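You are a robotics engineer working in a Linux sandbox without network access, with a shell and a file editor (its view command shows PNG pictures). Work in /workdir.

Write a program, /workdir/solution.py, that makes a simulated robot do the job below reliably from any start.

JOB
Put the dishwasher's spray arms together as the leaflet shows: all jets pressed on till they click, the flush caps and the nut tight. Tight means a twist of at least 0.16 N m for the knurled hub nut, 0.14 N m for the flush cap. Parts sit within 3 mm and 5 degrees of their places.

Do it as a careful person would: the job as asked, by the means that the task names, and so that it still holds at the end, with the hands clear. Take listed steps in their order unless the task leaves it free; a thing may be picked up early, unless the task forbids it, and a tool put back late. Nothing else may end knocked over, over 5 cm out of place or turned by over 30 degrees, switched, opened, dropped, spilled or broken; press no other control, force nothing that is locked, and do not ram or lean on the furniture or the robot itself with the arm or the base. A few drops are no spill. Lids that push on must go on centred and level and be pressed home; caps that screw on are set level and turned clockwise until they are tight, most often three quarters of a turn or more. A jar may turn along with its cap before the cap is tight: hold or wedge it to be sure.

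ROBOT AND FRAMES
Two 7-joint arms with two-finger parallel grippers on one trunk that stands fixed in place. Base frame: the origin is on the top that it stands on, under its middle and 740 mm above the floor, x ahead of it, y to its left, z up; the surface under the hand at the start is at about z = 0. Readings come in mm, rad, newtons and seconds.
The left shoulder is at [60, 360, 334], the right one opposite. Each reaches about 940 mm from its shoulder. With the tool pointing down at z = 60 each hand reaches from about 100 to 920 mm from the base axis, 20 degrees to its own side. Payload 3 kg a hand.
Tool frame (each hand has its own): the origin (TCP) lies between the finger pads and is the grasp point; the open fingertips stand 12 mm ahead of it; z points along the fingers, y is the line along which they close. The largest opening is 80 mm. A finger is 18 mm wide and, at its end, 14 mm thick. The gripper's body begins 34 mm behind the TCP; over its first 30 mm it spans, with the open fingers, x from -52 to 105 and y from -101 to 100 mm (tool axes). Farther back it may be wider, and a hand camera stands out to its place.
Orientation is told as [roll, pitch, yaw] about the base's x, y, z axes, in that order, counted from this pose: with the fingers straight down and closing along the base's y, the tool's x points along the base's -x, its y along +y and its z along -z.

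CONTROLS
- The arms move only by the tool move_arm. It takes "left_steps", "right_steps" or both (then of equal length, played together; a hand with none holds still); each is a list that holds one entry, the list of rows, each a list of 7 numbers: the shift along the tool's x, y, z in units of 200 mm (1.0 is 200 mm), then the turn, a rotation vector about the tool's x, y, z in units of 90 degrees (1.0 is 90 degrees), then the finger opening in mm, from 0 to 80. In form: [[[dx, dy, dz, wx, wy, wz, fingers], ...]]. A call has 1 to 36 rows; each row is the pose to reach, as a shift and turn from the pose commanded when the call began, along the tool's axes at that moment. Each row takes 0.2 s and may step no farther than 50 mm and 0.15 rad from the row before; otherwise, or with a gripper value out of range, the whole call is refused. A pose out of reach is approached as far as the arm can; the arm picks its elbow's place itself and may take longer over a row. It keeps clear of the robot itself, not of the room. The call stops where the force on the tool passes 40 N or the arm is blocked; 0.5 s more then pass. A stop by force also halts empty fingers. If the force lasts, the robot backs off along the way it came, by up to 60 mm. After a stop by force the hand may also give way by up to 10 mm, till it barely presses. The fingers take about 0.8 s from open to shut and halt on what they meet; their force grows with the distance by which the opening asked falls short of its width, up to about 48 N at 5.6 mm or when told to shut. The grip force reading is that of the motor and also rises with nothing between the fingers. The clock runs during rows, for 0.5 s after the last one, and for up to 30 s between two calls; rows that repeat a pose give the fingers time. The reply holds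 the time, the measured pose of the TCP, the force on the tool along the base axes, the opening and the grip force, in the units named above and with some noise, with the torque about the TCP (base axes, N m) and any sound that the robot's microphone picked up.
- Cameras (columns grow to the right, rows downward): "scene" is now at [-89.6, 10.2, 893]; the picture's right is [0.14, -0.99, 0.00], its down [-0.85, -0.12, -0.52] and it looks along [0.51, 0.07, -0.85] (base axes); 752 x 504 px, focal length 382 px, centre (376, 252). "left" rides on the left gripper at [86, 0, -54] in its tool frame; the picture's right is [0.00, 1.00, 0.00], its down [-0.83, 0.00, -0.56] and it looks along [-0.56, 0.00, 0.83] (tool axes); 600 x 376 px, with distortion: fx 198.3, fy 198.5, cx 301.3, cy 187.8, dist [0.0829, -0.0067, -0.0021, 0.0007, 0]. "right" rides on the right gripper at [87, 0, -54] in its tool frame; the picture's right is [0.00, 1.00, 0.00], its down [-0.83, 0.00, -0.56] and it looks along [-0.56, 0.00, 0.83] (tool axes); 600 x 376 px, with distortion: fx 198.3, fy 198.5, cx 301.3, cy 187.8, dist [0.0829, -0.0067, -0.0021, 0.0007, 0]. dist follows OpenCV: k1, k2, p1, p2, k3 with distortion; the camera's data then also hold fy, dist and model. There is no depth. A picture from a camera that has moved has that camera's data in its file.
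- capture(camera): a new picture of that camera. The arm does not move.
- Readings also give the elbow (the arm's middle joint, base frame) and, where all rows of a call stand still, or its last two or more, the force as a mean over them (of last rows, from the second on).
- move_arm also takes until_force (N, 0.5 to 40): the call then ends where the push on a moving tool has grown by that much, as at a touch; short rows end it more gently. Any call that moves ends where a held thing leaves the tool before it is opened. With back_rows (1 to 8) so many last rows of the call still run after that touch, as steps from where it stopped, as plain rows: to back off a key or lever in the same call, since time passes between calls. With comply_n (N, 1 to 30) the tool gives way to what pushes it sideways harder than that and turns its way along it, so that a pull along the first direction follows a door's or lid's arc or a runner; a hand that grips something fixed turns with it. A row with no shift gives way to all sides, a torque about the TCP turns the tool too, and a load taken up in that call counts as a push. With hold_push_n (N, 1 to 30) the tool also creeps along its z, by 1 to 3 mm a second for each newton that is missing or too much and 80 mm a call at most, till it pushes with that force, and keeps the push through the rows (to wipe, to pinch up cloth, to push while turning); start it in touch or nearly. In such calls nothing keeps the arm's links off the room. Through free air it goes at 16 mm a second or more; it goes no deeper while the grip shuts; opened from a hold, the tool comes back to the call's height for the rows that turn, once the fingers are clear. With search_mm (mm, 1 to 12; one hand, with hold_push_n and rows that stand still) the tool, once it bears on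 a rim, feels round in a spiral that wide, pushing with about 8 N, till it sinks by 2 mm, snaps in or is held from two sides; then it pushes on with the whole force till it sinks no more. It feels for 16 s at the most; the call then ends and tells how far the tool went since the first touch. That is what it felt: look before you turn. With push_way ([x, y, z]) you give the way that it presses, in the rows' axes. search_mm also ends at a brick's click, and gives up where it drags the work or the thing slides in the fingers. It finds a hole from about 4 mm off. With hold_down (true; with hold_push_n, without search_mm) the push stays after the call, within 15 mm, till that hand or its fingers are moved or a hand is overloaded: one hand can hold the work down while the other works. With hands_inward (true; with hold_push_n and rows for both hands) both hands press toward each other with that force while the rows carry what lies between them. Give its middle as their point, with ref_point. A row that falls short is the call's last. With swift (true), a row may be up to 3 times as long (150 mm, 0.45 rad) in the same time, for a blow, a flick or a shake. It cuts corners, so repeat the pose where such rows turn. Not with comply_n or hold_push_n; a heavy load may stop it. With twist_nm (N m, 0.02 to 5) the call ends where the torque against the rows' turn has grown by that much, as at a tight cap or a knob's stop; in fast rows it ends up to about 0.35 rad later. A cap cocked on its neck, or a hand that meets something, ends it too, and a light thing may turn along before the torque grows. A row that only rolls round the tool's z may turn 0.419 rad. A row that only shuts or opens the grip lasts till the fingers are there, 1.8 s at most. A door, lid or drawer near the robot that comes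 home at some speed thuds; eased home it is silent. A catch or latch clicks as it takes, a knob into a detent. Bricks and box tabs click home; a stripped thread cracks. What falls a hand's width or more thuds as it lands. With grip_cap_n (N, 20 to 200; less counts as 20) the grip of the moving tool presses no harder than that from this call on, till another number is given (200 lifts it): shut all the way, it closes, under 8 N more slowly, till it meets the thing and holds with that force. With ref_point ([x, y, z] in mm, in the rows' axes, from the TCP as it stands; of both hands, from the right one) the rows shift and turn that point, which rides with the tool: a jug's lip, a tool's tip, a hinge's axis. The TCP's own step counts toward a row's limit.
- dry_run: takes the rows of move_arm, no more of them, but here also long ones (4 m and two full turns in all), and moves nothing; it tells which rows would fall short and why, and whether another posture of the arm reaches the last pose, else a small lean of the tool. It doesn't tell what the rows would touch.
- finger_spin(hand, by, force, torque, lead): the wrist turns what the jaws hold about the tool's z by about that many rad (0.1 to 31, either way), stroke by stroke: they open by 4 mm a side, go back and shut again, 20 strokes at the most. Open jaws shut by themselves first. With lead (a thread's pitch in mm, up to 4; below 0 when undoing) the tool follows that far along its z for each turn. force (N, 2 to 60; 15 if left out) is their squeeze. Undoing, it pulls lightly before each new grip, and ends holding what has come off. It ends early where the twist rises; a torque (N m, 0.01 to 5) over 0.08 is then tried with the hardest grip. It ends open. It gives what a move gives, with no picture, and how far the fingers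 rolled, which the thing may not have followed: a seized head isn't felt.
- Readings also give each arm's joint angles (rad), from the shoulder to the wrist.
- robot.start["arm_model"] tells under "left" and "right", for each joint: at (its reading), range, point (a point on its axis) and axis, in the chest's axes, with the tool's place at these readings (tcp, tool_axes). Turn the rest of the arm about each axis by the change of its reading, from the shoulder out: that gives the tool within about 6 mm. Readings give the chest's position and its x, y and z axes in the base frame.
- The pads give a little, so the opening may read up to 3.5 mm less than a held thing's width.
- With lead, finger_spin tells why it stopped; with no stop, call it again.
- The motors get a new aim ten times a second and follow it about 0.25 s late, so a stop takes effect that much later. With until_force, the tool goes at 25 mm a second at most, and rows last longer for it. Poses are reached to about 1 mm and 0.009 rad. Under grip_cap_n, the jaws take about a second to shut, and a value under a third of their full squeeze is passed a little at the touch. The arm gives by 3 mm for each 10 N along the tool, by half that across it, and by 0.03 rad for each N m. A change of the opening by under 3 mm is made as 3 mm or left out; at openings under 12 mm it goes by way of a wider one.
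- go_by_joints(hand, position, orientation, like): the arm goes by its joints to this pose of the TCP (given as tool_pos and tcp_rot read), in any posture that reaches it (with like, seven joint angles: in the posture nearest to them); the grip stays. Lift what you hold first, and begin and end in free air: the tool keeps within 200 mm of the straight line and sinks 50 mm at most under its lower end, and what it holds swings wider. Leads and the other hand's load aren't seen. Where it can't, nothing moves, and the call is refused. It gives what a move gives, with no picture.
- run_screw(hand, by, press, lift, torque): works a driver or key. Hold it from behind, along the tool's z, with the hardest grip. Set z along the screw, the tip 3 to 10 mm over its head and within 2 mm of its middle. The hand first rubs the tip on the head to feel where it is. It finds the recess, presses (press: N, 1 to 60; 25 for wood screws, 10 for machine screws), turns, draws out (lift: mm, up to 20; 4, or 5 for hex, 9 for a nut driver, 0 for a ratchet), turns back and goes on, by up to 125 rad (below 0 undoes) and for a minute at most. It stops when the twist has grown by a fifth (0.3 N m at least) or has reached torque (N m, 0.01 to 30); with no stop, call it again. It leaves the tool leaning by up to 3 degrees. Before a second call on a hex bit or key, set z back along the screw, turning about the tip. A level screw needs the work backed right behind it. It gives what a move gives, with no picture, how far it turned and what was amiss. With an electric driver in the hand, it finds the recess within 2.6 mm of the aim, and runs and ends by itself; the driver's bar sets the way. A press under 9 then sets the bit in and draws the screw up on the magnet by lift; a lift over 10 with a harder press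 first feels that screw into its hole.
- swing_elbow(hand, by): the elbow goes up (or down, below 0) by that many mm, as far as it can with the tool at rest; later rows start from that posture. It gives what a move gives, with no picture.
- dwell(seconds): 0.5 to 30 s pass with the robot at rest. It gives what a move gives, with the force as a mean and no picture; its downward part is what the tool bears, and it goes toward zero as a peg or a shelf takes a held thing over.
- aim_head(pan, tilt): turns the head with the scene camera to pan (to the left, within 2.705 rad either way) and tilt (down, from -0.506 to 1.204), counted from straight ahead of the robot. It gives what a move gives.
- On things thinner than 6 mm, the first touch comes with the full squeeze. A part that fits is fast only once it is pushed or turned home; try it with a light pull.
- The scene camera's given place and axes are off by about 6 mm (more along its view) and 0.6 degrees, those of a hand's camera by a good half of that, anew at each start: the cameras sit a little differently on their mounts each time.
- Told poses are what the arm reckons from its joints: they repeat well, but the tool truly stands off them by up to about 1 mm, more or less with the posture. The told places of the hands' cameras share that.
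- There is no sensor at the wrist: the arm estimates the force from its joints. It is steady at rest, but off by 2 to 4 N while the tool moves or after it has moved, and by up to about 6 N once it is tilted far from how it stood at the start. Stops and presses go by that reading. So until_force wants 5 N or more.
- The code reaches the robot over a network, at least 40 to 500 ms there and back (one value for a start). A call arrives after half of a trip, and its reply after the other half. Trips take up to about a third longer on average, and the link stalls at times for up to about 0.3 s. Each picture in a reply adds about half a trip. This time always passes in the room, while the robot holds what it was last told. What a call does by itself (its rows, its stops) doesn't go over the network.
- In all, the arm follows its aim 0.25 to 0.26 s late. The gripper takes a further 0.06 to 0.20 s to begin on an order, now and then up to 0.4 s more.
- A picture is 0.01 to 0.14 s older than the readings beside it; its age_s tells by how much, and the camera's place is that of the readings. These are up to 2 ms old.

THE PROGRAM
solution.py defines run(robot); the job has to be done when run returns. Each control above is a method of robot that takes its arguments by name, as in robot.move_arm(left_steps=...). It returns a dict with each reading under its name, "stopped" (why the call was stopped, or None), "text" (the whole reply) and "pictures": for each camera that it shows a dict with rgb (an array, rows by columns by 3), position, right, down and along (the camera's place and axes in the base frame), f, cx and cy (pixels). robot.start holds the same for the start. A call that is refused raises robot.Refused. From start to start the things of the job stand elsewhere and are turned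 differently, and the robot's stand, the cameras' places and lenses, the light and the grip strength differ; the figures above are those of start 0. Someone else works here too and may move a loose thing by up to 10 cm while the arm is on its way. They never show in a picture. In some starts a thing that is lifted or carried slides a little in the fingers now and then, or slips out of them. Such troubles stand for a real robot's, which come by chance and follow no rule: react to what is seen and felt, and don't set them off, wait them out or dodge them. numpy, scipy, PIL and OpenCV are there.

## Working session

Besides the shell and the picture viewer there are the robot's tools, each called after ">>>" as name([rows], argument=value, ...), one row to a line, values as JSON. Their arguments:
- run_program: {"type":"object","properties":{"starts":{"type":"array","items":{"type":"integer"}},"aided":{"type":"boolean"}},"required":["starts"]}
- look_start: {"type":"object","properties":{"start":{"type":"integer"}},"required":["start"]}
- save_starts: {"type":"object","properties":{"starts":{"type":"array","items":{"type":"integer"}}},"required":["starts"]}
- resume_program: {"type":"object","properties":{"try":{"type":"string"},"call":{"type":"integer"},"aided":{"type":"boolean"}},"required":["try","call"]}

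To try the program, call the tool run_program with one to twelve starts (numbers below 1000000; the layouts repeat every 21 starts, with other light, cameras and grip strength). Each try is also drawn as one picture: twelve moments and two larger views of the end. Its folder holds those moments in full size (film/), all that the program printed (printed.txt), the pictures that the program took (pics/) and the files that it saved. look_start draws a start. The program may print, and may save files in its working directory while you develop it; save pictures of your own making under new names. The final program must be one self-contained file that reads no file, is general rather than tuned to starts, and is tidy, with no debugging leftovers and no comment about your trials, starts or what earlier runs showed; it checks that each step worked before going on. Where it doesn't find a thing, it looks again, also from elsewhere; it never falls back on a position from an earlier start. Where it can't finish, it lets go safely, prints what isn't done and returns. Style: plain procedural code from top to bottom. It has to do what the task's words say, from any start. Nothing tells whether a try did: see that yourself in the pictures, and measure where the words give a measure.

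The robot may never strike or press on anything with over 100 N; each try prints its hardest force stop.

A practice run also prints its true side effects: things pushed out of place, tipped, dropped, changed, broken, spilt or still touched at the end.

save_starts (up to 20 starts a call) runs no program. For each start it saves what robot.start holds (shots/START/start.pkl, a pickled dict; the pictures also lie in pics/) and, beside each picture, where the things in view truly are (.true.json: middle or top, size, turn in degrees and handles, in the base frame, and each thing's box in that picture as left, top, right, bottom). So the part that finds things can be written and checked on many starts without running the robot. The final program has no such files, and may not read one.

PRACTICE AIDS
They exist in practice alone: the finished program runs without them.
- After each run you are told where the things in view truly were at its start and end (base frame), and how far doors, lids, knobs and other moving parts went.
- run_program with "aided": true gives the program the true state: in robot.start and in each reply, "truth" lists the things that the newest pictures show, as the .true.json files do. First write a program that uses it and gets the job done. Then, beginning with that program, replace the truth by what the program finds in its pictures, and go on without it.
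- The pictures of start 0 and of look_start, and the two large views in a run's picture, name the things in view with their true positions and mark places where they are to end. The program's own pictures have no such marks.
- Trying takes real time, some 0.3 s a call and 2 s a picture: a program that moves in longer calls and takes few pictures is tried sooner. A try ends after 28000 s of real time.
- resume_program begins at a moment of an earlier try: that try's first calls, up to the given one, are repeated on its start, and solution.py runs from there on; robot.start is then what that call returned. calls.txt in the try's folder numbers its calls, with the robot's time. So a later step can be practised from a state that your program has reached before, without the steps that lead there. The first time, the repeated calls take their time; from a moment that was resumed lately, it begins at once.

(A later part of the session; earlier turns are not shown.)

>>> run_program(starts=[119,121,126,127,128,129,131,132,133,135,136,137], aided=true)

```text
start 119: the program ran to its end; ended at 2017 s after 1549 calls; force stops 0; side effects: none; picture: runs/044_start119/film.png
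truly, at the start (base frame, mm): wash arm middle [464.0, 110.0, 34.0], turned -87.0 degrees; hub seal middle [345.0, -273.0, 14.0], turned -90.0 degrees; rinse arm middle [457.0, -196.0, 15.0], turned -90.0 degrees; bearing washer middle [399.0, -273.0, 14.0], turned -90.0 degrees; knurled hub nut middle [457.0, -273.0, 11.0], turned -90.0 degrees; blue wash jet middle [330.0, 538.0, 13.0], turned -88.0 degrees; blue wash jet middle [327.0, 431.0, 13.0], turned 144.0 degrees; blue wash jet middle [387.0, 539.0, 13.0], turned -88.0 degrees; blue wash jet middle [580.0, 307.0, 9.0], turned 178.0 degrees; blue wash jet middle [445.0, 541.0, 13.0], turned -88.0 degrees; blue wash jet middle [444.0, 444.0, 13.0], turned 24.0 degrees; flush cap middle [517.0, -273.0, 11.0], turned -90.0 degrees; flush cap middle [575.0, -274.0, 11.0], turned -90.0 degrees; red rinse jet middle [502.0, 543.0, 13.0], turned -88.0 degrees; white rinse jet middle [365.0, 379.0, 9.0], turned -89.0 degrees; white rinse jet middle [560.0, 545.0, 13.0], turned -88.0 degrees
truly, at the end (base frame, mm): wash arm middle [464.0, 110.0, 34.0], turned -86.0 degrees; rinse arm middle [464.0, 110.0, 43.0], turned 93.0 degrees; bearing washer middle [464.0, 111.0, 50.0], turned -76.0 degrees; knurled hub nut middle [464.0, 110.0, 59.0], turned -43.0 degrees; blue wash jet middle [469.0, 41.0, 29.0], turned -72.0 degrees; blue wash jet middle [456.0, 222.0, 29.0], turned 146.0 degrees; blue wash jet middle [459.0, 180.0, 29.0], turned -87.0 degrees; blue wash jet middle [453.0, 264.0, 29.0], turned 179.0 degrees; blue wash jet middle [473.0, -1.0, 29.0], turned -86.0 degrees; blue wash jet middle [476.0, -43.0, 29.0], turned 26.0 degrees; flush cap middle [480.0, -97.0, 27.0], turned -90.0 degrees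; flush cap middle [449.0, 318.0, 27.0], turned -100.0 degrees; red rinse jet middle [588.0, 118.0, 56.0], turned -89.0 degrees; white rinse jet middle [392.0, 106.0, 56.0], turned -89.0 degrees; white rinse jet middle [536.0, 115.0, 56.0], turned -89.0 degrees; red rinse jet middle [340.0, 103.0, 56.0], turned 167.0 degrees
truly, parts that move: burger press plunger slides from 0 (shut) to 85 (open) mm: -0 at the start, -0 to -0 on the way, -0 at the end; salad spinner lid turns from 0 (shut) to 105 (open) degrees: -0 at the start, -0 to -0 on the way, -0 at the end
press on the blue jet at -70 mm: the blue jet is no longer where it was seen
put on the hub seal: the hub seal slipped out of the fingers
put on the rinse arm: the rinse arm slipped out of the fingers
put on the washer: the washer slipped out of the fingers
put on the washer: it is not in its place
put on the hub nut: the hub nut slipped out of the fingers
put on the hub nut: it is not in its place
The spray arms are assembled.

start 121: the program ran to its end; ended at 2772 s after 1737 calls; force stops 0; side effects: none; picture: runs/044_start121/film.png
truly, at the start (base frame, mm): wash arm middle [457.0, 16.0, 34.0], turned -90.0 degrees; hub seal middle [360.0, -371.0, 14.0], turned -90.0 degrees; rinse arm middle [472.0, -294.0, 15.0], turned -90.0 degrees; bearing washer middle [414.0, -371.0, 14.0], turned -90.0 degrees; knurled hub nut middle [472.0, -371.0, 11.0], turned -90.0 degrees; blue wash jet middle [352.0, 430.0, 13.0], turned -83.0 degrees; blue wash jet middle [531.0, 151.0, 9.0], turned -10.0 degrees; blue wash jet middle [409.0, 437.0, 13.0], turned -83.0 degrees; blue wash jet middle [386.0, 353.0, 13.0], turned -83.0 degrees; blue wash jet middle [466.0, 445.0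, 13.0], turned -83.0 degrees; blue wash jet middle [432.0, 280.0, 9.0], turned -70.0 degrees; flush cap middle [532.0, -372.0, 11.0], turned -90.0 degrees; flush cap middle [590.0, -372.0, 11.0], turned -90.0 degrees; red rinse jet middle [523.0, 452.0, 13.0], turned -83.0 degrees; white rinse jet middle [593.0, 220.0, 9.0], turned 15.0 degrees; white rinse jet middle [580.0, 459.0, 13.0], turned -83.0 degrees
truly, at the end (base frame, mm): wash arm middle [456.0, 18.0, 34.0], turned -90.0 degrees; hub seal middle [456.0, 18.0, 30.0], turned -90.0 degrees; rinse arm middle [462.0, -168.0, 34.0], turned 98.0 degrees; bearing washer middle [414.0, -371.0, 14.0], turned -90.0 degrees; knurled hub nut middle [472.0, -371.0, 11.0], turned -90.0 degrees; blue wash jet middle [456.0, -94.0, 29.0], turned -82.0 degrees; blue wash jet middle [455.0, 172.0, 29.0], turned -10.0 degrees; blue wash jet middle [456.0, -52.0, 29.0], turned -82.0 degrees; blue wash jet middle [456.0, -136.0, 29.0], turned -82.0 degrees; blue wash jet middle [455.0, 88.0, 29.0], turned -82.0 degrees; blue wash jet middle [455.0, 130.0, 29.0], turned -70.0 degrees; flush cap middle [457.0, -190.0, 27.0], turned -90.0 degrees; flush cap middle [455.0, 226.0, 27.0], turned -105.0 degrees; red rinse jet middle [523.0, 452.0, 13.0], turned -83.0 degrees; white rinse jet middle [593.0, 220.0, 9.0], turned 15.0 degrees; white rinse jet middle [580.0, 459.0, 13.0], turned -83.0 degrees
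put on the rinse arm: the rinse arm slipped out of the fingers
put on the rinse arm: it is not in its place
put on the rinse arm: no loose rinse arm is to be seen
put on the rinse arm: no loose rinse arm is to be seen
put on the rinse arm: no loose rinse arm is to be seen
put on the rinse arm: no loose rinse arm is to be seen
put on the rinse arm: no loose rinse arm is to be seen
put on the rinse arm: no loose rinse arm is to be seen
put on the rinse arm: no loose rinse arm is to be seen
put on the rinse arm: no loose rinse arm is to be seen
Not done: put on the rinse arm; put on the washer; put on the hub nut; tighten the hub nut; press on the white

start 126: the program ran to its end; ended at 1393 s after 1094 calls; force stops 0; side effects: none; picture: runs/044_start126/film.png
truly, at the start (base frame, mm): wash arm middle [482.0, 114.0, 34.0], turned -88.0 degrees; hub seal middle [365.0, -265.0, 14.0], turned -89.0 degrees; rinse arm middle [476.0, -186.0, 15.0], turned -89.0 degrees; bearing washer middle [419.0, -264.0, 14.0], turned -89.0 degrees; knurled hub nut middle [477.0, -263.0, 11.0], turned -89.0 degrees; blue wash jet middle [338.0, 523.0, 13.0], turned -88.0 degrees; blue wash jet middle [350.0, 369.0, 9.0], turned 54.0 degrees; blue wash jet middle [396.0, 525.0, 13.0], turned -88.0 degrees; blue wash jet middle [502.0, 450.0, 13.0], turned 107.0 degrees; blue wash jet middle [453.0, 527.0, 13.0], turned -88.0 degrees; blue wash jet middle [519.0, 371.0, 9.0], turned -4.0 degrees; flush cap middle [537.0, -263.0, 11.0], turned -89.0 degrees; flush cap middle [595.0, -262.0, 11.0], turned -89.0 degrees; red rinse jet middle [510.0, 529.0, 13.0], turned -88.0 degrees; white rinse jet middle [584.0, 314.0, 9.0], turned 49.0 degrees; white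 rinse jet middle [568.0, 531.0, 13.0], turned -88.0 degrees
truly, at the end (base frame, mm): wash arm middle [480.0, 112.0, 34.0], turned -88.0 degrees; rinse arm middle [480.0, 112.0, 43.0], turned -89.0 degrees; bearing washer middle [480.0, 112.0, 50.0], turned -89.0 degrees; knurled hub nut middle [480.0, 112.0, 59.0], turned -89.0 degrees; blue wash jet middle [483.0, 0.0, 29.0], turned -88.0 degrees; blue wash jet middle [476.0, 266.0, 29.0], turned 54.0 degrees; blue wash jet middle [485.0, -42.0, 29.0], turned -88.0 degrees; blue wash jet middle [478.0, 182.0, 29.0], turned 106.0 degrees; blue wash jet middle [482.0, 42.0, 29.0], turned -89.0 degrees; blue wash jet middle [477.0, 224.0, 29.0], turned -5.0 degrees; flush cap middle [486.0, -96.0, 27.0], turned -88.0 degrees; flush cap middle [474.0, 320.0, 27.0], turned -88.0 degrees; red rinse jet middle [356.0, 110.0, 56.0], turned -88.0 degrees; white rinse jet middle [552.0, 114.0, 56.0], turned 49.0 degrees; white rinse jet middle [408.0, 111.0, 56.0], turned -88.0 degrees; red rinse jet middle [604.0, 115.0, 56.0], turned 53.0 degrees
put on the left flush cap: the flush cap slipped out of the fingers
put on the rinse arm: the rinse arm slipped out of the fingers
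The spray arms are assembled.

start 127: the program ran to its end; ended at 3601 s after 2407 calls; force stops 0; side effects: none; picture: runs/044_start127/film.png
truly, at the start (base frame, mm): wash arm middle [452.0, 33.0, 34.0], turned 89.0 degrees; hub seal middle [376.0, -363.0, 14.0], turned -88.0 degrees; rinse arm middle [485.0, -281.0, 15.0], turned -88.0 degrees; bearing washer middle [430.0, -361.0, 14.0], turned -88.0 degrees; knurled hub nut middle [488.0, -358.0, 11.0], turned -88.0 degrees; blue wash jet middle [325.0, 410.0, 13.0], turned -90.0 degrees; blue wash jet middle [551.0, 155.0, 9.0], turned -118.0 degrees; blue wash jet middle [383.0, 410.0, 13.0], turned -90.0 degrees; blue wash jet middle [549.0, 225.0, 9.0], turned 117.0 degrees; blue wash jet middle [440.0, 410.0, 13.0], turned -90.0 degrees; blue wash jet middle [414.0, 303.0, 13.0], turned 108.0 degrees; flush cap middle [548.0, -356.0, 11.0], turned -88.0 degrees; flush cap middle [606.0, -353.0, 11.0], turned -88.0 degrees; red rinse jet middle [498.0, 410.0, 13.0], turned -90.0 degrees; white rinse jet middle [411.0, 349.0, 13.0], turned -4.0 degrees; white rinse jet middle [555.0, 410.0, 13.0], turned -90.0 degrees
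truly, at the end (base frame, mm): wash arm middle [450.0, 36.0, 34.0], turned 88.0 degrees; hub seal middle [450.0, 36.0, 30.0], turned -88.0 degrees; rinse arm middle [450.0, 36.0, 43.0], turned 87.0 degrees; knurled hub nut middle [450.0, 36.0, 59.0], turned -88.0 degrees; blue wash jet middle [447.0, -34.0, 29.0], turned -91.0 degrees; blue wash jet middle [455.0, 190.0, 29.0], turned -119.0 degrees; blue wash jet middle [444.0, -118.0, 29.0], turned -105.0 degrees; blue wash jet middle [454.0, 148.0, 29.0], turned 115.0 degrees; blue wash jet middle [446.0, -76.0, 29.0], turned -86.0 degrees; blue wash jet middle [452.0, 106.0, 29.0], turned 112.0 degrees; flush cap middle [442.0, -172.0, 27.0], turned -73.0 degrees; flush cap middle [457.0, 244.0, 27.0], turned -102.0 degrees; red rinse jet middle [497.0, 410.0, 13.0], turned -90.0 degrees; white rinse jet middle [314.0, -103.0, 9.0], turned -91.0 degrees; white rinse jet middle [378.0, 39.0, 56.0], turned -90.0 degrees; red rinse jet middle [482.0, 314.0, 13.0], turned 39.0 degrees
m: the rinse arm slipped out of the fingers
press on the white jet at -72 mm: the white jet slipped out of the fingers
press on the white jet at 72 mm: no loose white jet is to be seen
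press on the white jet at 72 mm: no loose white jet is to be seen
press on the white jet at 72 mm: no loose white jet is to be seen
press on the white jet at 72 mm: no loose white jet is to be seen
Traceback (most recent call last):
  File "solution.py", line 1498, in run
    try: _run(_Spy(robot))
         ~~~~^^^^^^^^^^^^^
  File "solution.py", line 1406, in run
    while steps and attempt(robot, *steps[0]):
                    ~~~~~~~^^^^^^^^^^^^^^^^^^
  File "solution.py", line 1494, in attempt
    return _attempt(robot, name, step, *details)
  File "solution.py", line 1372, in attempt
    step(robot, *details)
    ~~~~^^^^^^^^^^^^^^^^^
  File "solution.py", line 1318, in fit_rinse_jet
    fetch(robot, "left", kind)
    ~~~~~^^^^^^^^^^^^^^^^^^^^^
  File "solution.py", line 994, in fetch
    finder = take(robot, hand, kind)
  File "solution.py", line 1432, in g
    r = f(*a, **k)
  File "solution.py", line 980, in take
    finder, sightings = search(robot, hand, kind)
                        ~~~~~~^^^^^^^^^^^^^^^^^^^
  File "solution.py", line 834, in search
    first = look_down(robot, finder, kind, (x, y, 130))
  File "solution.py", line 822, in look_down
    travel(robot, hand, np.array(place, float), yaw)
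    ~~~~~~^^^^^^^^^^^^^^^^^^^^^^^^^^^^^^^^^^^^^^^^^^
  File "solution.py", line 660, in travel
    go(robot, hand, place, angles, [(point, upright(hand, point, turn)) for point, turn in way])
    ~~^^^^^^^^^^^^^^^^^^^^^^^^^^^^^^^^^^^^^^^^^^^^^^^^^^^^^^^^^^^^^^^^^^^^^^^^^^^^^^^^^^^^^^^^^^
  File "solution.py", line 619, in go
    glide(robot, hand, [*by_way_of, (place, angles)], 42.0)
    ~~~~~^^^^^^^^^^^^^^^^^^^^^^^^^^^^^^^^^^^^^^^^^^^^^^^^^^
  File "solution.py", line 614, in glide
    if send(robot, {hand: rows}, **options)["stopped"]:
       ~~~~^^^^^^^^^^^^^^^^^^^^^^^^^^^^^^^^
  File "solution.py", line 577, in send
    state["reply"] = robot.move_arm(**steps, **options)
                     ~~~~~~~~~~~~~~^^^^^^^^^^^^^^^^^^^^
  File "solution.py", line 1508, in _inject
    if state['reply']['t'] > 3600: raise RuntimeError('practice time is up')
                                   ^^^^^^^^^^^^^^^^^^^^^^^^^^^^^^^^^^^^^^^^^
RuntimeError: practice time is up
Traceback (most recent call last):
  File "solution.py", line 1498, in run
    try: _run(_Spy(robot))

start 128: the program ran to its end; ended at 1649 s after 1022 calls; force stops 0; side effects: none; picture: runs/044_start128/film.png
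truly, at the start (base frame, mm): wash arm middle [437.0, 16.0, 34.0], turned -90.0 degrees; hub seal middle [338.0, -355.0, 14.0], turned -91.0 degrees; rinse arm middle [452.0, -280.0, 15.0], turned -91.0 degrees; bearing washer middle [392.0, -356.0, 14.0], turned -91.0 degrees; knurled hub nut middle [450.0, -357.0, 11.0], turned -91.0 degrees; blue wash jet middle [336.0, 392.0, 13.0], turned -83.0 degrees; blue wash jet middle [357.0, 333.0, 13.0], turned 51.0 degrees; blue wash jet middle [393.0, 399.0, 13.0], turned -83.0 degrees; blue wash jet middle [537.0, 172.0, 9.0], turned -120.0 degrees; blue wash jet middle [450.0, 406.0, 13.0], turned -83.0 degrees; blue wash jet middle [516.0, 236.0, 9.0], turned 33.0 degrees; flush cap middle [510.0, -359.0, 11.0], turned -91.0 degrees; flush cap middle [568.0, -360.0, 11.0], turned -91.0 degrees; red rinse jet middle [507.0, 412.0, 13.0], turned -83.0 degrees; white rinse jet middle [464.0, 348.0, 13.0], turned 44.0 degrees; white rinse jet middle [565.0, 419.0, 13.0], turned -83.0 degrees
truly, at the end (base frame, mm): wash arm middle [437.0, 15.0, 34.0], turned -90.0 degrees; rinse arm middle [436.0, 15.0, 43.0], turned -91.0 degrees; bearing washer middle [436.0, 15.0, 50.0], turned -92.0 degrees; knurled hub nut middle [437.0, 15.0, 59.0], turned -91.0 degrees; blue wash jet middle [437.0, -97.0, 29.0], turned -83.0 degrees; blue wash jet middle [437.0, -139.0, 29.0], turned 51.0 degrees; blue wash jet middle [437.0, -55.0, 29.0], turned -84.0 degrees; blue wash jet middle [436.0, 127.0, 29.0], turned -119.0 degrees; blue wash jet middle [437.0, 85.0, 29.0], turned -82.0 degrees; blue wash jet middle [436.0, 169.0, 29.0], turned 36.0 degrees; flush cap middle [437.0, -193.0, 27.0], turned -92.0 degrees; flush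 cap middle [436.0, 223.0, 27.0], turned -92.0 degrees; red rinse jet middle [312.0, 17.0, 56.0], turned -84.0 degrees; white rinse jet middle [364.0, 16.0, 56.0], turned 44.0 degrees; white rinse jet middle [508.0, 15.0, 56.0], turned -83.0 degrees; red rinse jet middle [560.0, 14.0, 56.0], turned 112.0 degrees
press on the blue jet at 112 mm: the blue jet is no longer where it was seen
The spray arms are assembled.

start 129: the program ran to its end; ended at 1636 s after 1107 calls; force stops 0; side effects: none; picture: runs/044_start129/film.png
truly, at the start (base frame, mm): wash arm middle [485.0, 133.0, 34.0], turned -92.0 degrees; hub seal middle [352.0, -257.0, 14.0], turned -93.0 degrees; rinse arm middle [468.0, -187.0, 15.0], turned -93.0 degrees; bearing washer middle [406.0, -260.0, 14.0], turned -93.0 degrees; knurled hub nut middle [464.0, -263.0, 11.0], turned -93.0 degrees; blue wash jet middle [333.0, 501.0, 13.0], turned -86.0 degrees; blue wash jet middle [562.0, 286.0, 9.0], turned -88.0 degrees; blue wash jet middle [391.0, 504.0, 13.0], turned -86.0 degrees; blue wash jet middle [539.0, 407.0, 13.0], turned -59.0 degrees; blue wash jet middle [448.0, 508.0, 13.0], turned -86.0 degrees; blue wash jet middle [343.0, 434.0, 13.0], turned -108.0 degrees; flush cap middle [524.0, -267.0, 11.0], turned -93.0 degrees; flush cap middle [582.0, -270.0, 11.0], turned -93.0 degrees; red rinse jet middle [505.0, 511.0, 13.0], turned -86.0 degrees; white rinse jet middle [581.0, 338.0, 9.0], turned -94.0 degrees; white rinse jet middle [563.0, 515.0, 13.0], turned -86.0 degrees
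truly, at the end (base frame, mm): wash arm middle [484.0, 132.0, 34.0], turned -90.0 degrees; rinse arm middle [483.0, 132.0, 43.0], turned 90.0 degrees; bearing washer middle [483.0, 132.0, 50.0], turned -91.0 degrees; knurled hub nut middle [484.0, 132.0, 59.0], turned -94.0 degrees; blue wash jet middle [484.0, 20.0, 29.0], turned -84.0 degrees; blue wash jet middle [483.0, 286.0, 29.0], turned -86.0 degrees; blue wash jet middle [485.0, -22.0, 29.0], turned -84.0 degrees; blue wash jet middle [483.0, 244.0, 29.0], turned -63.0 degrees; blue wash jet middle [483.0, 202.0, 29.0], turned -84.0 degrees; blue wash jet middle [484.0, 62.0, 29.0], turned -106.0 degrees; flush cap middle [485.0, -76.0, 27.0], turned -92.0 degrees; flush cap middle [483.0, 340.0, 27.0], turned -92.0 degrees; red rinse jet middle [607.0, 131.0, 56.0], turned -90.0 degrees; white rinse jet middle [555.0, 131.0, 56.0], turned -94.0 degrees; white rinse jet middle [411.0, 132.0, 56.0], turned -89.0 degrees; red rinse jet middle [359.0, 132.0, 56.0], turned -171.0 degrees
truly, parts that move: salad spinner lid turns from 0 (shut) to 105 (open) degrees: -0 at the start, -0 to -0 on the way, -0 at the end
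put on the rinse arm: the rinse arm slipped out of the fingers
put on the rinse arm: it is not in its place
The spray arms are assembled.

start 131: the program ran to its end; ended at 3603 s after 1816 calls; force stops 1, the hardest at 40 N; side effects: none; picture: runs/044_start131/film.png
truly, at the start (base frame, mm): wash arm middle [436.0, 43.0, 34.0], turned -91.0 degrees; hub seal middle [356.0, -371.0, 14.0], turned -86.0 degrees; rinse arm middle [463.0, -286.0, 15.0], turned -86.0 degrees; bearing washer middle [410.0, -367.0, 14.0], turned -86.0 degrees; knurled hub nut middle [468.0, -363.0, 11.0], turned -86.0 degrees; blue wash jet middle [327.0, 416.0, 13.0], turned -90.0 degrees; blue wash jet middle [326.0, 333.0, 13.0], turned 78.0 degrees; blue wash jet middle [385.0, 416.0, 13.0], turned -90.0 degrees; blue wash jet middle [422.0, 351.0, 13.0], turned -66.0 degrees; blue wash jet middle [442.0, 417.0, 13.0], turned -90.0 degrees; blue wash jet middle [550.0, 203.0, 9.0], turned 49.0 degrees; flush cap middle [528.0, -359.0, 11.0], turned -86.0 degrees; flush cap middle [586.0, -355.0, 11.0], turned -86.0 degrees; red rinse jet middle [500.0, 417.0, 13.0], turned -90.0 degrees; white rinse jet middle [566.0, 326.0, 13.0], turned -30.0 degrees; white rinse jet middle [557.0, 418.0, 13.0], turned -90.0 degrees
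truly, at the end (base frame, mm): wash arm middle [435.0, 43.0, 34.0], turned -92.0 degrees; hub seal middle [436.0, 43.0, 30.0], turned -85.0 degrees; rinse arm middle [435.0, 42.0, 43.0], turned -92.0 degrees; bearing washer middle [435.0, 42.0, 50.0], turned -86.0 degrees; knurled hub nut middle [306.0, 31.0, 16.0], turned 90.0 degrees; blue wash jet middle [438.0, 113.0, 29.0], turned -90.0 degrees; blue wash jet middle [439.0, 155.0, 29.0], turned 77.0 degrees; blue wash jet middle [432.0, -27.0, 29.0], turned -91.0 degrees; blue wash jet middle [429.0, -111.0, 29.0], turned -65.0 degrees; blue wash jet middle [431.0, -69.0, 29.0], turned -91.0 degrees; blue wash jet middle [441.0, 197.0, 29.0], turned 48.0 degrees; flush cap middle [427.0, -165.0, 27.0], turned -87.0 degrees; flush cap middle [443.0, 251.0, 27.0], turned -86.0 degrees; red rinse jet middle [500.0, 417.0, 13.0], turned -90.0 degrees; white rinse jet middle [566.0, 326.0, 13.0], turned -30.0 degrees; white rinse jet middle [557.0, 418.0, 13.0], turned -90.0 degrees
:
  File "solution.py", line 1498, in run
    try: _run(_Spy(robot))
         ~~~~^^^^^^^^^^^^^
  File "solution.py", line 1406, in run
    while steps and attempt(robot, *steps[0]):
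                    ~~~~~~~^^^^^^^^^^^^^^^^^^
  File "solution.py", line 1494, in attempt
    return _attempt(robot, name, step, *details)
  File "solution.py", line 1372, in attempt
    step(robot, *details)
    ~~~~^^^^^^^^^^^^^^^^^
  File "solution.py", line 1228, in put_on
    fetch(robot, hand, kind)
    ~~~~~^^^^^^^^^^^^^^^^^^^
  File "solution.py", line 994, in fetch
    finder = take(robot, hand, kind)
  File "solution.py", line 1432, in g
    r = f(*a, **k)
  File "solution.py", line 978, in take
    found = (recover_rinse_arm if kind == "rinse arm" else recover)(robot, hand, kind) if kind in state["astray"] else None
            ~~~~~~~~~~~~~~~~~~~~~~~~~~~~~~~~~~~~~~~~~~~~~~~~~~~~~~~^^^^^^^^^^^^^^^^^^^
  File "solution.py", line 1432, in g
    r = f(*a, **k)
  File "solution.py", line 1142, in recover
    poses = examine(robot, finder, kind, spot)
  File "solution.py", line 1432, in g
    r = f(*a, **k)
  File "solution.py", line 1070, in examine
    pics = [look_down(robot, hand, kind, at_height(spot, 100), yaw) for yaw in (1.3, 0.0, -1.3)]
            ~~~~~~~~~^^^^^^^^^^^^^^^^^^^^^^^^^^^^^^^^^^^^^^^^^^^^^^
  File "solution.py", line 822, in look_down
    travel(robot, hand, np.array(place, float), yaw)
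    ~~~~~~^^^^^^^^^^^^^^^^^^^^^^^^^^^^^^^^^^^^^^^^^^
  File "solution.py", line 660, in travel
    go(robot, hand, place, angles, [(point, upright(hand, point, turn)) for point, turn in way])
    ~~^^^^^^^^^^^^^^^^^^^^^^^^^^^^^^^^^^^^^^^^^^^^^^^^^^^^^^^^^^^^^^^^^^^^^^^^^^^^^^^^^^^^^^^^^^
  File "solution.py", line 619, in go
    glide(robot, hand, [*by_way_of, (place, angles)], 42.0)
    ~~~~~^^^^^^^^^^^^^^^^^^^^^^^^^^^^^^^^^^^^^^^^^^^^^^^^^^
  File "solution.py", line 614, in glide
    if send(robot, {hand: rows}, **options)["stopped"]:
       ~~~~^^^^^^^^^^^^^^^^^^^^^^^^^^^^^^^^
  File "solution.py", line 577, in send
    state["reply"] = robot.move_arm(**steps, **options)
                     ~~~~~~~~~~~~~~^^^^^^^^^^^^^^^^^^^^
  File "solution.py", line 1508, in _inject
    if state['reply']['t'] > 3600: raise RuntimeError('practice time is up')
                                   ^^^^^^^^^^^^^^^^^^^^^^^^^^^^^^^^^^^^^^^^^
RuntimeError: practice time is up
Traceback (most recent call last):
  File "solution.py", line 1498, in run
    try: _run(_Spy(robot))

start 132: the program ran to its end; ended at 3603 s after 1950 calls; force stops 0; side effects: none; picture: runs/044_start132/film.png
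truly, at the start (base frame, mm): wash arm middle [447.0, 107.0, 34.0], turned -86.0 degrees; hub seal middle [328.0, -260.0, 14.0], turned -90.0 degrees; rinse arm middle [440.0, -183.0, 15.0], turned -90.0 degrees; bearing washer middle [382.0, -260.0, 14.0], turned -90.0 degrees; knurled hub nut middle [440.0, -260.0, 11.0], turned -90.0 degrees; blue wash jet middle [335.0, 533.0, 13.0], turned -85.0 degrees; blue wash jet middle [324.0, 378.0, 9.0], turned -85.0 degrees; blue wash jet middle [392.0, 538.0, 13.0], turned -85.0 degrees; blue wash jet middle [540.0, 255.0, 9.0], turned 21.0 degrees; blue wash jet middle [449.0, 543.0, 13.0], turned -85.0 degrees; blue wash jet middle [597.0, 451.0, 13.0], turned 84.0 degrees; flush cap middle [500.0, -260.0, 11.0], turned -90.0 degrees; flush cap middle [558.0, -260.0, 11.0], turned -90.0 degrees; red rinse jet middle [507.0, 547.0, 13.0], turned -85.0 degrees; white rinse jet middle [401.0, 439.0, 13.0], turned -172.0 degrees; white rinse jet middle [564.0, 552.0, 13.0], turned -85.0 degrees
truly, at the end (base frame, mm): wash arm middle [444.0, 102.0, 34.0], turned -85.0 degrees; hub seal middle [443.0, 102.0, 30.0], turned -90.0 degrees; rinse arm middle [443.0, 102.0, 43.0], turned 95.0 degrees; bearing washer middle [443.0, 102.0, 50.0], turned -85.0 degrees; knurled hub nut middle [444.0, 102.0, 59.0], turned 74.0 degrees; blue wash jet middle [453.0, -10.0, 29.0], turned -84.0 degrees; blue wash jet middle [438.0, 172.0, 29.0], turned -84.0 degrees; blue wash jet middle [457.0, -51.0, 29.0], turned -83.0 degrees; blue wash jet middle [431.0, 255.0, 29.0], turned 22.0 degrees; blue wash jet middle [450.0, 32.0, 29.0], turned -84.0 degrees; blue wash jet middle [434.0, 214.0, 29.0], turned 85.0 degrees; flush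 cap middle [462.0, -105.0, 27.0], turned -89.0 degrees; flush cap middle [426.0, 309.0, 27.0], turned -89.0 degrees; red rinse jet middle [508.0, 549.0, 13.0], turned -86.0 degrees; white rinse jet middle [371.0, 96.0, 56.0], turned -171.0 degrees; white rinse jet middle [545.0, 412.0, 9.0], turned 59.0 degrees
t of the fingers
press on the white jet at 72 mm: the fingers find no room beside the white jet
press on the white jet at 72 mm: the fingers find no room beside the white jet
Traceback (most recent call last):
  File "solution.py", line 1498, in run
    try: _run(_Spy(robot))
         ~~~~^^^^^^^^^^^^^
  File "solution.py", line 1406, in run
    while steps and attempt(robot, *steps[0]):
                    ~~~~~~~^^^^^^^^^^^^^^^^^^
  File "solution.py", line 1494, in attempt
    return _attempt(robot, name, step, *details)
  File "solution.py", line 1372, in attempt
    step(robot, *details)
    ~~~~^^^^^^^^^^^^^^^^^
  File "solution.py", line 1318, in fit_rinse_jet
    fetch(robot, "left", kind)
    ~~~~~^^^^^^^^^^^^^^^^^^^^^
  File "solution.py", line 994, in fetch
    finder = take(robot, hand, kind)
  File "solution.py", line 1432, in g
    r = f(*a, **k)
  File "solution.py", line 980, in take
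    finder, sightings = search(robot, hand, kind)
                        ~~~~~~^^^^^^^^^^^^^^^^^^^
  File "solution.py", line 834, in search
    first = look_down(robot, finder, kind, (x, y, 130))
  File "solution.py", line 820, in look_down
    park(robot, OTHER[hand])
    ~~~~^^^^^^^^^^^^^^^^^^^^
  File "solution.py", line 664, in park
    travel(robot, hand, np.array([385, (state["arm"][1] + state["table y"]) / 2 + 470 * SIDE[hand], HIGH]))
    ~~~~~~^^^^^^^^^^^^^^^^^^^^^^^^^^^^^^^^^^^^^^^^^^^^^^^^^^^^^^^^^^^^^^^^^^^^^^^^^^^^^^^^^^^^^^^^^^^^^^^^^
  File "solution.py", line 660, in travel
    go(robot, hand, place, angles, [(point, upright(hand, point, turn)) for point, turn in way])
    ~~^^^^^^^^^^^^^^^^^^^^^^^^^^^^^^^^^^^^^^^^^^^^^^^^^^^^^^^^^^^^^^^^^^^^^^^^^^^^^^^^^^^^^^^^^^
  File "solution.py", line 619, in go
    glide(robot, hand, [*by_way_of, (place, angles)], 42.0)
    ~~~~~^^^^^^^^^^^^^^^^^^^^^^^^^^^^^^^^^^^^^^^^^^^^^^^^^^
  File "solution.py", line 614, in glide
    if send(robot, {hand: rows}, **options)["stopped"]:
       ~~~~^^^^^^^^^^^^^^^^^^^^^^^^^^^^^^^^
  File "solution.py", line 577, in send
    state["reply"] = robot.move_arm(**steps, **options)
                     ~~~~~~~~~~~~~~^^^^^^^^^^^^^^^^^^^^
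  File "solution.py", line 1508, in _inject
    if state['reply']['t'] > 3600: raise RuntimeError('practice time is up')
                                   ^^^^^^^^^^^^^^^^^^^^^^^^^^^^^^^^^^^^^^^^^
RuntimeError: practice time is up
Traceback (most recent call last):
  File "solution.py", line 1498, in run
    try: _run(_Spy(robot))

start 133: the program ran to its end; ended at 2128 s after 1355 calls; force stops 0; side effects: none; picture: runs/044_start133/film.png
truly, at the start (base frame, mm): wash arm middle [476.0, 122.0, 34.0], turned 89.0 degrees; hub seal middle [328.0, -260.0, 14.0], turned -90.0 degrees; rinse arm middle [440.0, -183.0, 15.0], turned -90.0 degrees; bearing washer middle [382.0, -260.0, 14.0], turned -90.0 degrees; knurled hub nut middle [440.0, -260.0, 11.0], turned -90.0 degrees; blue wash jet middle [325.0, 510.0, 13.0], turned -90.0 degrees; blue wash jet middle [324.0, 365.0, 9.0], turned 174.0 degrees; blue wash jet middle [383.0, 510.0, 13.0], turned -90.0 degrees; blue wash jet middle [397.0, 449.0, 13.0], turned -83.0 degrees; blue wash jet middle [440.0, 510.0, 13.0], turned -90.0 degrees; blue wash jet middle [564.0, 288.0, 9.0], turned 78.0 degrees; flush cap middle [500.0, -260.0, 11.0], turned -90.0 degrees; flush cap middle [558.0, -260.0, 11.0], turned -90.0 degrees; red rinse jet middle [498.0, 510.0, 13.0], turned -90.0 degrees; white rinse jet middle [529.0, 451.0, 13.0], turned -31.0 degrees; white rinse jet middle [555.0, 510.0, 13.0], turned -90.0 degrees
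truly, at the end (base frame, mm): wash arm middle [473.0, 122.0, 34.0], turned 89.0 degrees; rinse arm middle [472.0, 122.0, 43.0], turned -91.0 degrees; bearing washer middle [472.0, 122.0, 50.0], turned -91.0 degrees; knurled hub nut middle [473.0, 122.0, 59.0], turned -91.0 degrees; blue wash jet middle [471.0, 52.0, 29.0], turned -90.0 degrees; blue wash jet middle [475.0, 234.0, 29.0], turned -98.0 degrees; blue wash jet middle [470.0, 10.0, 29.0], turned -91.0 degrees; blue wash jet middle [470.0, -32.0, 29.0], turned -82.0 degrees; blue wash jet middle [474.0, 192.0, 29.0], turned -90.0 degrees; blue wash jet middle [476.0, 276.0, 29.0], turned 78.0 degrees; flush cap middle [468.0, -86.0, 27.0], turned -92.0 degrees; flush cap middle [477.0, 330.0, 27.0], turned -136.0 degrees; red rinse jet middle [348.0, 125.0, 56.0], turned -90.0 degrees; white rinse jet middle [400.0, 124.0, 56.0], turned -29.0 degrees; white rinse jet middle [544.0, 120.0, 56.0], turned -90.0 degrees; red rinse jet middle [596.0, 119.0, 56.0], turned -162.0 degrees
truly, parts that move: salad spinner lid turns from 0 (shut) to 105 (open) degrees: -0 at the start, -0 to -0 on the way, -0 at the end; salad spinner basket turns from 0 (shut) to 360 (open) degrees: -0 at the start, -0 to -0 on the way, -0 at the end
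press on the blue jet at 112 mm: the grip missed the blue jet
put on the left flush cap: the flush cap slipped out of the fingers
press on the red jet at 124 mm: the red jet slipped out of the fingers
The spray arms are assembled.

start 135: the program ran to its end; ended at 2924 s after 1795 calls; force stops 2, the hardest at 40 N; side effects: none; picture: runs/044_start135/film.png
truly, at the start (base frame, mm): wash arm middle [454.0, 109.0, 34.0], turned -87.0 degrees; hub seal middle [344.0, -264.0, 14.0], turned -88.0 degrees; rinse arm middle [454.0, -184.0, 15.0], turned -88.0 degrees; bearing washer middle [398.0, -263.0, 14.0], turned -88.0 degrees; knurled hub nut middle [456.0, -261.0, 11.0], turned -88.0 degrees; blue wash jet middle [325.0, 510.0, 13.0], turned -90.0 degrees; blue wash jet middle [336.0, 419.0, 13.0], turned -5.0 degrees; blue wash jet middle [382.0, 510.0, 13.0], turned -90.0 degrees; blue wash jet middle [537.0, 454.0, 13.0], turned -31.0 degrees; blue wash jet middle [440.0, 510.0, 13.0], turned -90.0 degrees; blue wash jet middle [418.0, 439.0, 13.0], turned 73.0 degrees; flush cap middle [516.0, -259.0, 11.0], turned -88.0 degrees; flush cap middle [574.0, -258.0, 11.0], turned -88.0 degrees; red rinse jet middle [497.0, 510.0, 13.0], turned -90.0 degrees; white rinse jet middle [395.0, 403.0, 13.0], turned 15.0 degrees; white rinse jet middle [555.0, 510.0, 13.0], turned -90.0 degrees
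truly, at the end (base frame, mm): wash arm middle [508.0, 85.0, 34.0], turned -146.0 degrees; hub seal middle [363.0, -201.0, 18.0], turned -71.0 degrees; rinse arm middle [454.0, -184.0, 15.0], turned -88.0 degrees; bearing washer middle [398.0, -263.0, 14.0], turned -88.0 degrees; knurled hub nut middle [456.0, -261.0, 11.0], turned -88.0 degrees; blue wash jet middle [450.0, 46.0, 29.0], turned -150.0 degrees; blue wash jet middle [566.0, 124.0, 29.0], turned -65.0 degrees; blue wash jet middle [415.0, 23.0, 29.0], turned -132.0 degrees; blue wash jet middle [636.0, 170.0, 29.0], turned -91.0 degrees; blue wash jet middle [601.0, 147.0, 29.0], turned -158.0 degrees; blue wash jet middle [380.0, 0.0, 29.0], turned 14.0 degrees; flush cap middle [335.0, -30.0, 27.0], turned -147.0 degrees; flush cap middle [681.0, 200.0, 27.0], turned -147.0 degrees; red rinse jet middle [684.0, 167.0, 9.0], turned 99.0 degrees; grey jet tray middle [441.0, 486.0, 6.0], turned -93.0 degrees; grey arm tray middle [455.0, -226.0, 6.0], turned -88.0 degrees
truly, parts that move: salad spinner lid turns from 0 (shut) to 105 (open) degrees: -0 at the start, -0 to -0 on the way, -0 at the end
press on the blue jet at -112 mm: the blue jet is no longer where it was seen
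put on the hub seal: the hub seal does not go on
put on the hub seal: the hub seal slipped out of the fingers
put on the hub seal: the fingers find no room beside the hub seal
put on the hub seal: the left hand did not get to [329. -25. 100.]: stopped in row 2 (left hand): the held thi
put on the hub seal: the hub seal is no longer where it was seen
put on the hub seal: the hub seal is no longer where it was seen
put on the hub seal: the hub seal is no longer where it was seen
put on the hub seal: the grip missed the fallen hub seal
put on the hub seal: the hub seal is no longer where it was seen
put on the hub seal: the grip missed the fallen hub seal
Not done: put on the hub seal; put on the rinse arm; put on the washer; put on the hub nut; tighten the hub nu

start 136: the program ran to its end; ended at 2295 s after 1524 calls; force stops 0; side effects: none; picture: runs/044_start136/film.png
truly, at the start (base frame, mm): wash arm middle [452.0, 120.0, 34.0], turned -85.0 degrees; hub seal middle [363.0, -264.0, 14.0], turned -92.0 degrees; rinse arm middle [477.0, -190.0, 15.0], turned -92.0 degrees; bearing washer middle [416.0, -265.0, 14.0], turned -92.0 degrees; knurled hub nut middle [474.0, -267.0, 11.0], turned -92.0 degrees; blue wash jet middle [325.0, 510.0, 13.0], turned -90.0 degrees; blue wash jet middle [324.0, 367.0, 9.0], turned 30.0 degrees; blue wash jet middle [383.0, 510.0, 13.0], turned -90.0 degrees; blue wash jet middle [369.0, 452.0, 13.0], turned 142.0 degrees; blue wash jet middle [440.0, 510.0, 13.0], turned -90.0 degrees; blue wash jet middle [517.0, 408.0, 13.0], turned 179.0 degrees; flush cap middle [534.0, -269.0, 11.0], turned -92.0 degrees; flush cap middle [592.0, -271.0, 11.0], turned -92.0 degrees; red rinse jet middle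 [498.0, 510.0, 13.0], turned -90.0 degrees; white rinse jet middle [403.0, 404.0, 13.0], turned -153.0 degrees; white rinse jet middle [555.0, 510.0, 13.0], turned -90.0 degrees
truly, at the end (base frame, mm): wash arm middle [455.0, 121.0, 34.0], turned -85.0 degrees; rinse arm middle [456.0, 121.0, 43.0], turned -85.0 degrees; knurled hub nut middle [455.0, 121.0, 59.0], turned -93.0 degrees; blue wash jet middle [446.0, 233.0, 29.0], turned -90.0 degrees; blue wash jet middle [443.0, 275.0, 29.0], turned 120.0 degrees; blue wash jet middle [464.0, 10.0, 29.0], turned -91.0 degrees; blue wash jet middle [468.0, -32.0, 29.0], turned 140.0 degrees; blue wash jet middle [461.0, 51.0, 29.0], turned -90.0 degrees; blue wash jet middle [450.0, 191.0, 29.0], turned 178.0 degrees; flush cap middle [472.0, -86.0, 27.0], turned -92.0 degrees; flush cap middle [439.0, 329.0, 27.0], turned -92.0 degrees; red rinse jet middle [579.0, 132.0, 56.0], turned -90.0 degrees; white rinse jet middle [384.0, 115.0, 56.0], turned -153.0 degrees; white rinse jet middle [527.0, 127.0, 56.0], turned -90.0 degrees; red rinse jet middle [332.0, 111.0, 56.0], turned -111.0 degrees; grey jet tray middle [442.0, 475.0, 6.0], turned -90.0 degrees
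press on the blue jet at 154 mm: the grip missed the blue jet
press on the blue jet at 154 mm: the left hand did not get to [325. 368. 100.]: out of reach
press on the blue jet at 154 mm: the grip missed the blue jet
put on the right flush cap: the flush cap slipped out of the fingers
put on the rinse arm: the rinse arm slipped out of the fingers
press on the white jet at -72 mm: the white jet slipped out of the fingers
press on the white jet at -72 mm: the fingers shut on no white jet
press on the red jet at -124 mm: the red jet slipped out of the fingers
The spray arms are assembled.

start 137: the program ran to its end; ended at 1349 s after 1085 calls; force stops 0; side effects: none; picture: runs/044_start137/film.png
truly, at the start (base frame, mm): wash arm middle [471.0, 68.0, 34.0], turned -92.0 degrees; hub seal middle [336.0, -308.0, 14.0], turned -89.0 degrees; rinse arm middle [446.0, -229.0, 15.0], turned -89.0 degrees; bearing washer middle [390.0, -307.0, 14.0], turned -89.0 degrees; knurled hub nut middle [448.0, -306.0, 11.0], turned -89.0 degrees; blue wash jet middle [325.0, 460.0, 13.0], turned -90.0 degrees; blue wash jet middle [437.0, 382.0, 13.0], turned 104.0 degrees; blue wash jet middle [383.0, 460.0, 13.0], turned -90.0 degrees; blue wash jet middle [370.0, 317.0, 9.0], turned 82.0 degrees; blue wash jet middle [440.0, 460.0, 13.0], turned -90.0 degrees; blue wash jet middle [533.0, 409.0, 13.0], turned -171.0 degrees; flush cap middle [508.0, -305.0, 11.0], turned -89.0 degrees; flush cap middle [566.0, -304.0, 11.0], turned -89.0 degrees; red rinse jet middle [498.0, 460.0, 13.0], turned -90.0 degrees; white rinse jet middle [554.0, 297.0, 9.0], turned -125.0 degrees; white rinse jet middle [555.0, 460.0, 13.0], turned -90.0 degrees
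truly, at the end (base frame, mm): wash arm middle [466.0, 66.0, 34.0], turned -93.0 degrees; rinse arm middle [466.0, 66.0, 43.0], turned -93.0 degrees; bearing washer middle [466.0, 66.0, 50.0], turned -93.0 degrees; knurled hub nut middle [466.0, 66.0, 59.0], turned -89.0 degrees; blue wash jet middle [469.0, 136.0, 29.0], turned -90.0 degrees; blue wash jet middle [459.0, -88.0, 29.0], turned 103.0 degrees; blue wash jet middle [462.0, -4.0, 29.0], turned -90.0 degrees; blue wash jet middle [471.0, 178.0, 29.0], turned 170.0 degrees; blue wash jet middle [461.0, -46.0, 29.0], turned -91.0 degrees; blue wash jet middle [472.0, 220.0, 29.0], turned -171.0 degrees; flush cap middle [456.0, -142.0, 27.0], turned -90.0 degrees; flush cap middle [475.0, 274.0, 27.0], turned -90.0 degrees; red rinse jet middle [590.0, 60.0, 56.0], turned -90.0 degrees; white rinse jet middle [538.0, 63.0, 56.0], turned -125.0 degrees; white rinse jet middle [394.0, 70.0, 56.0], turned -91.0 degrees; red rinse jet middle [342.0, 72.0, 56.0], turned -167.0 degrees
press on the blue jet at 112 mm: the grip missed the blue jet
The spray arms are assembled.
```

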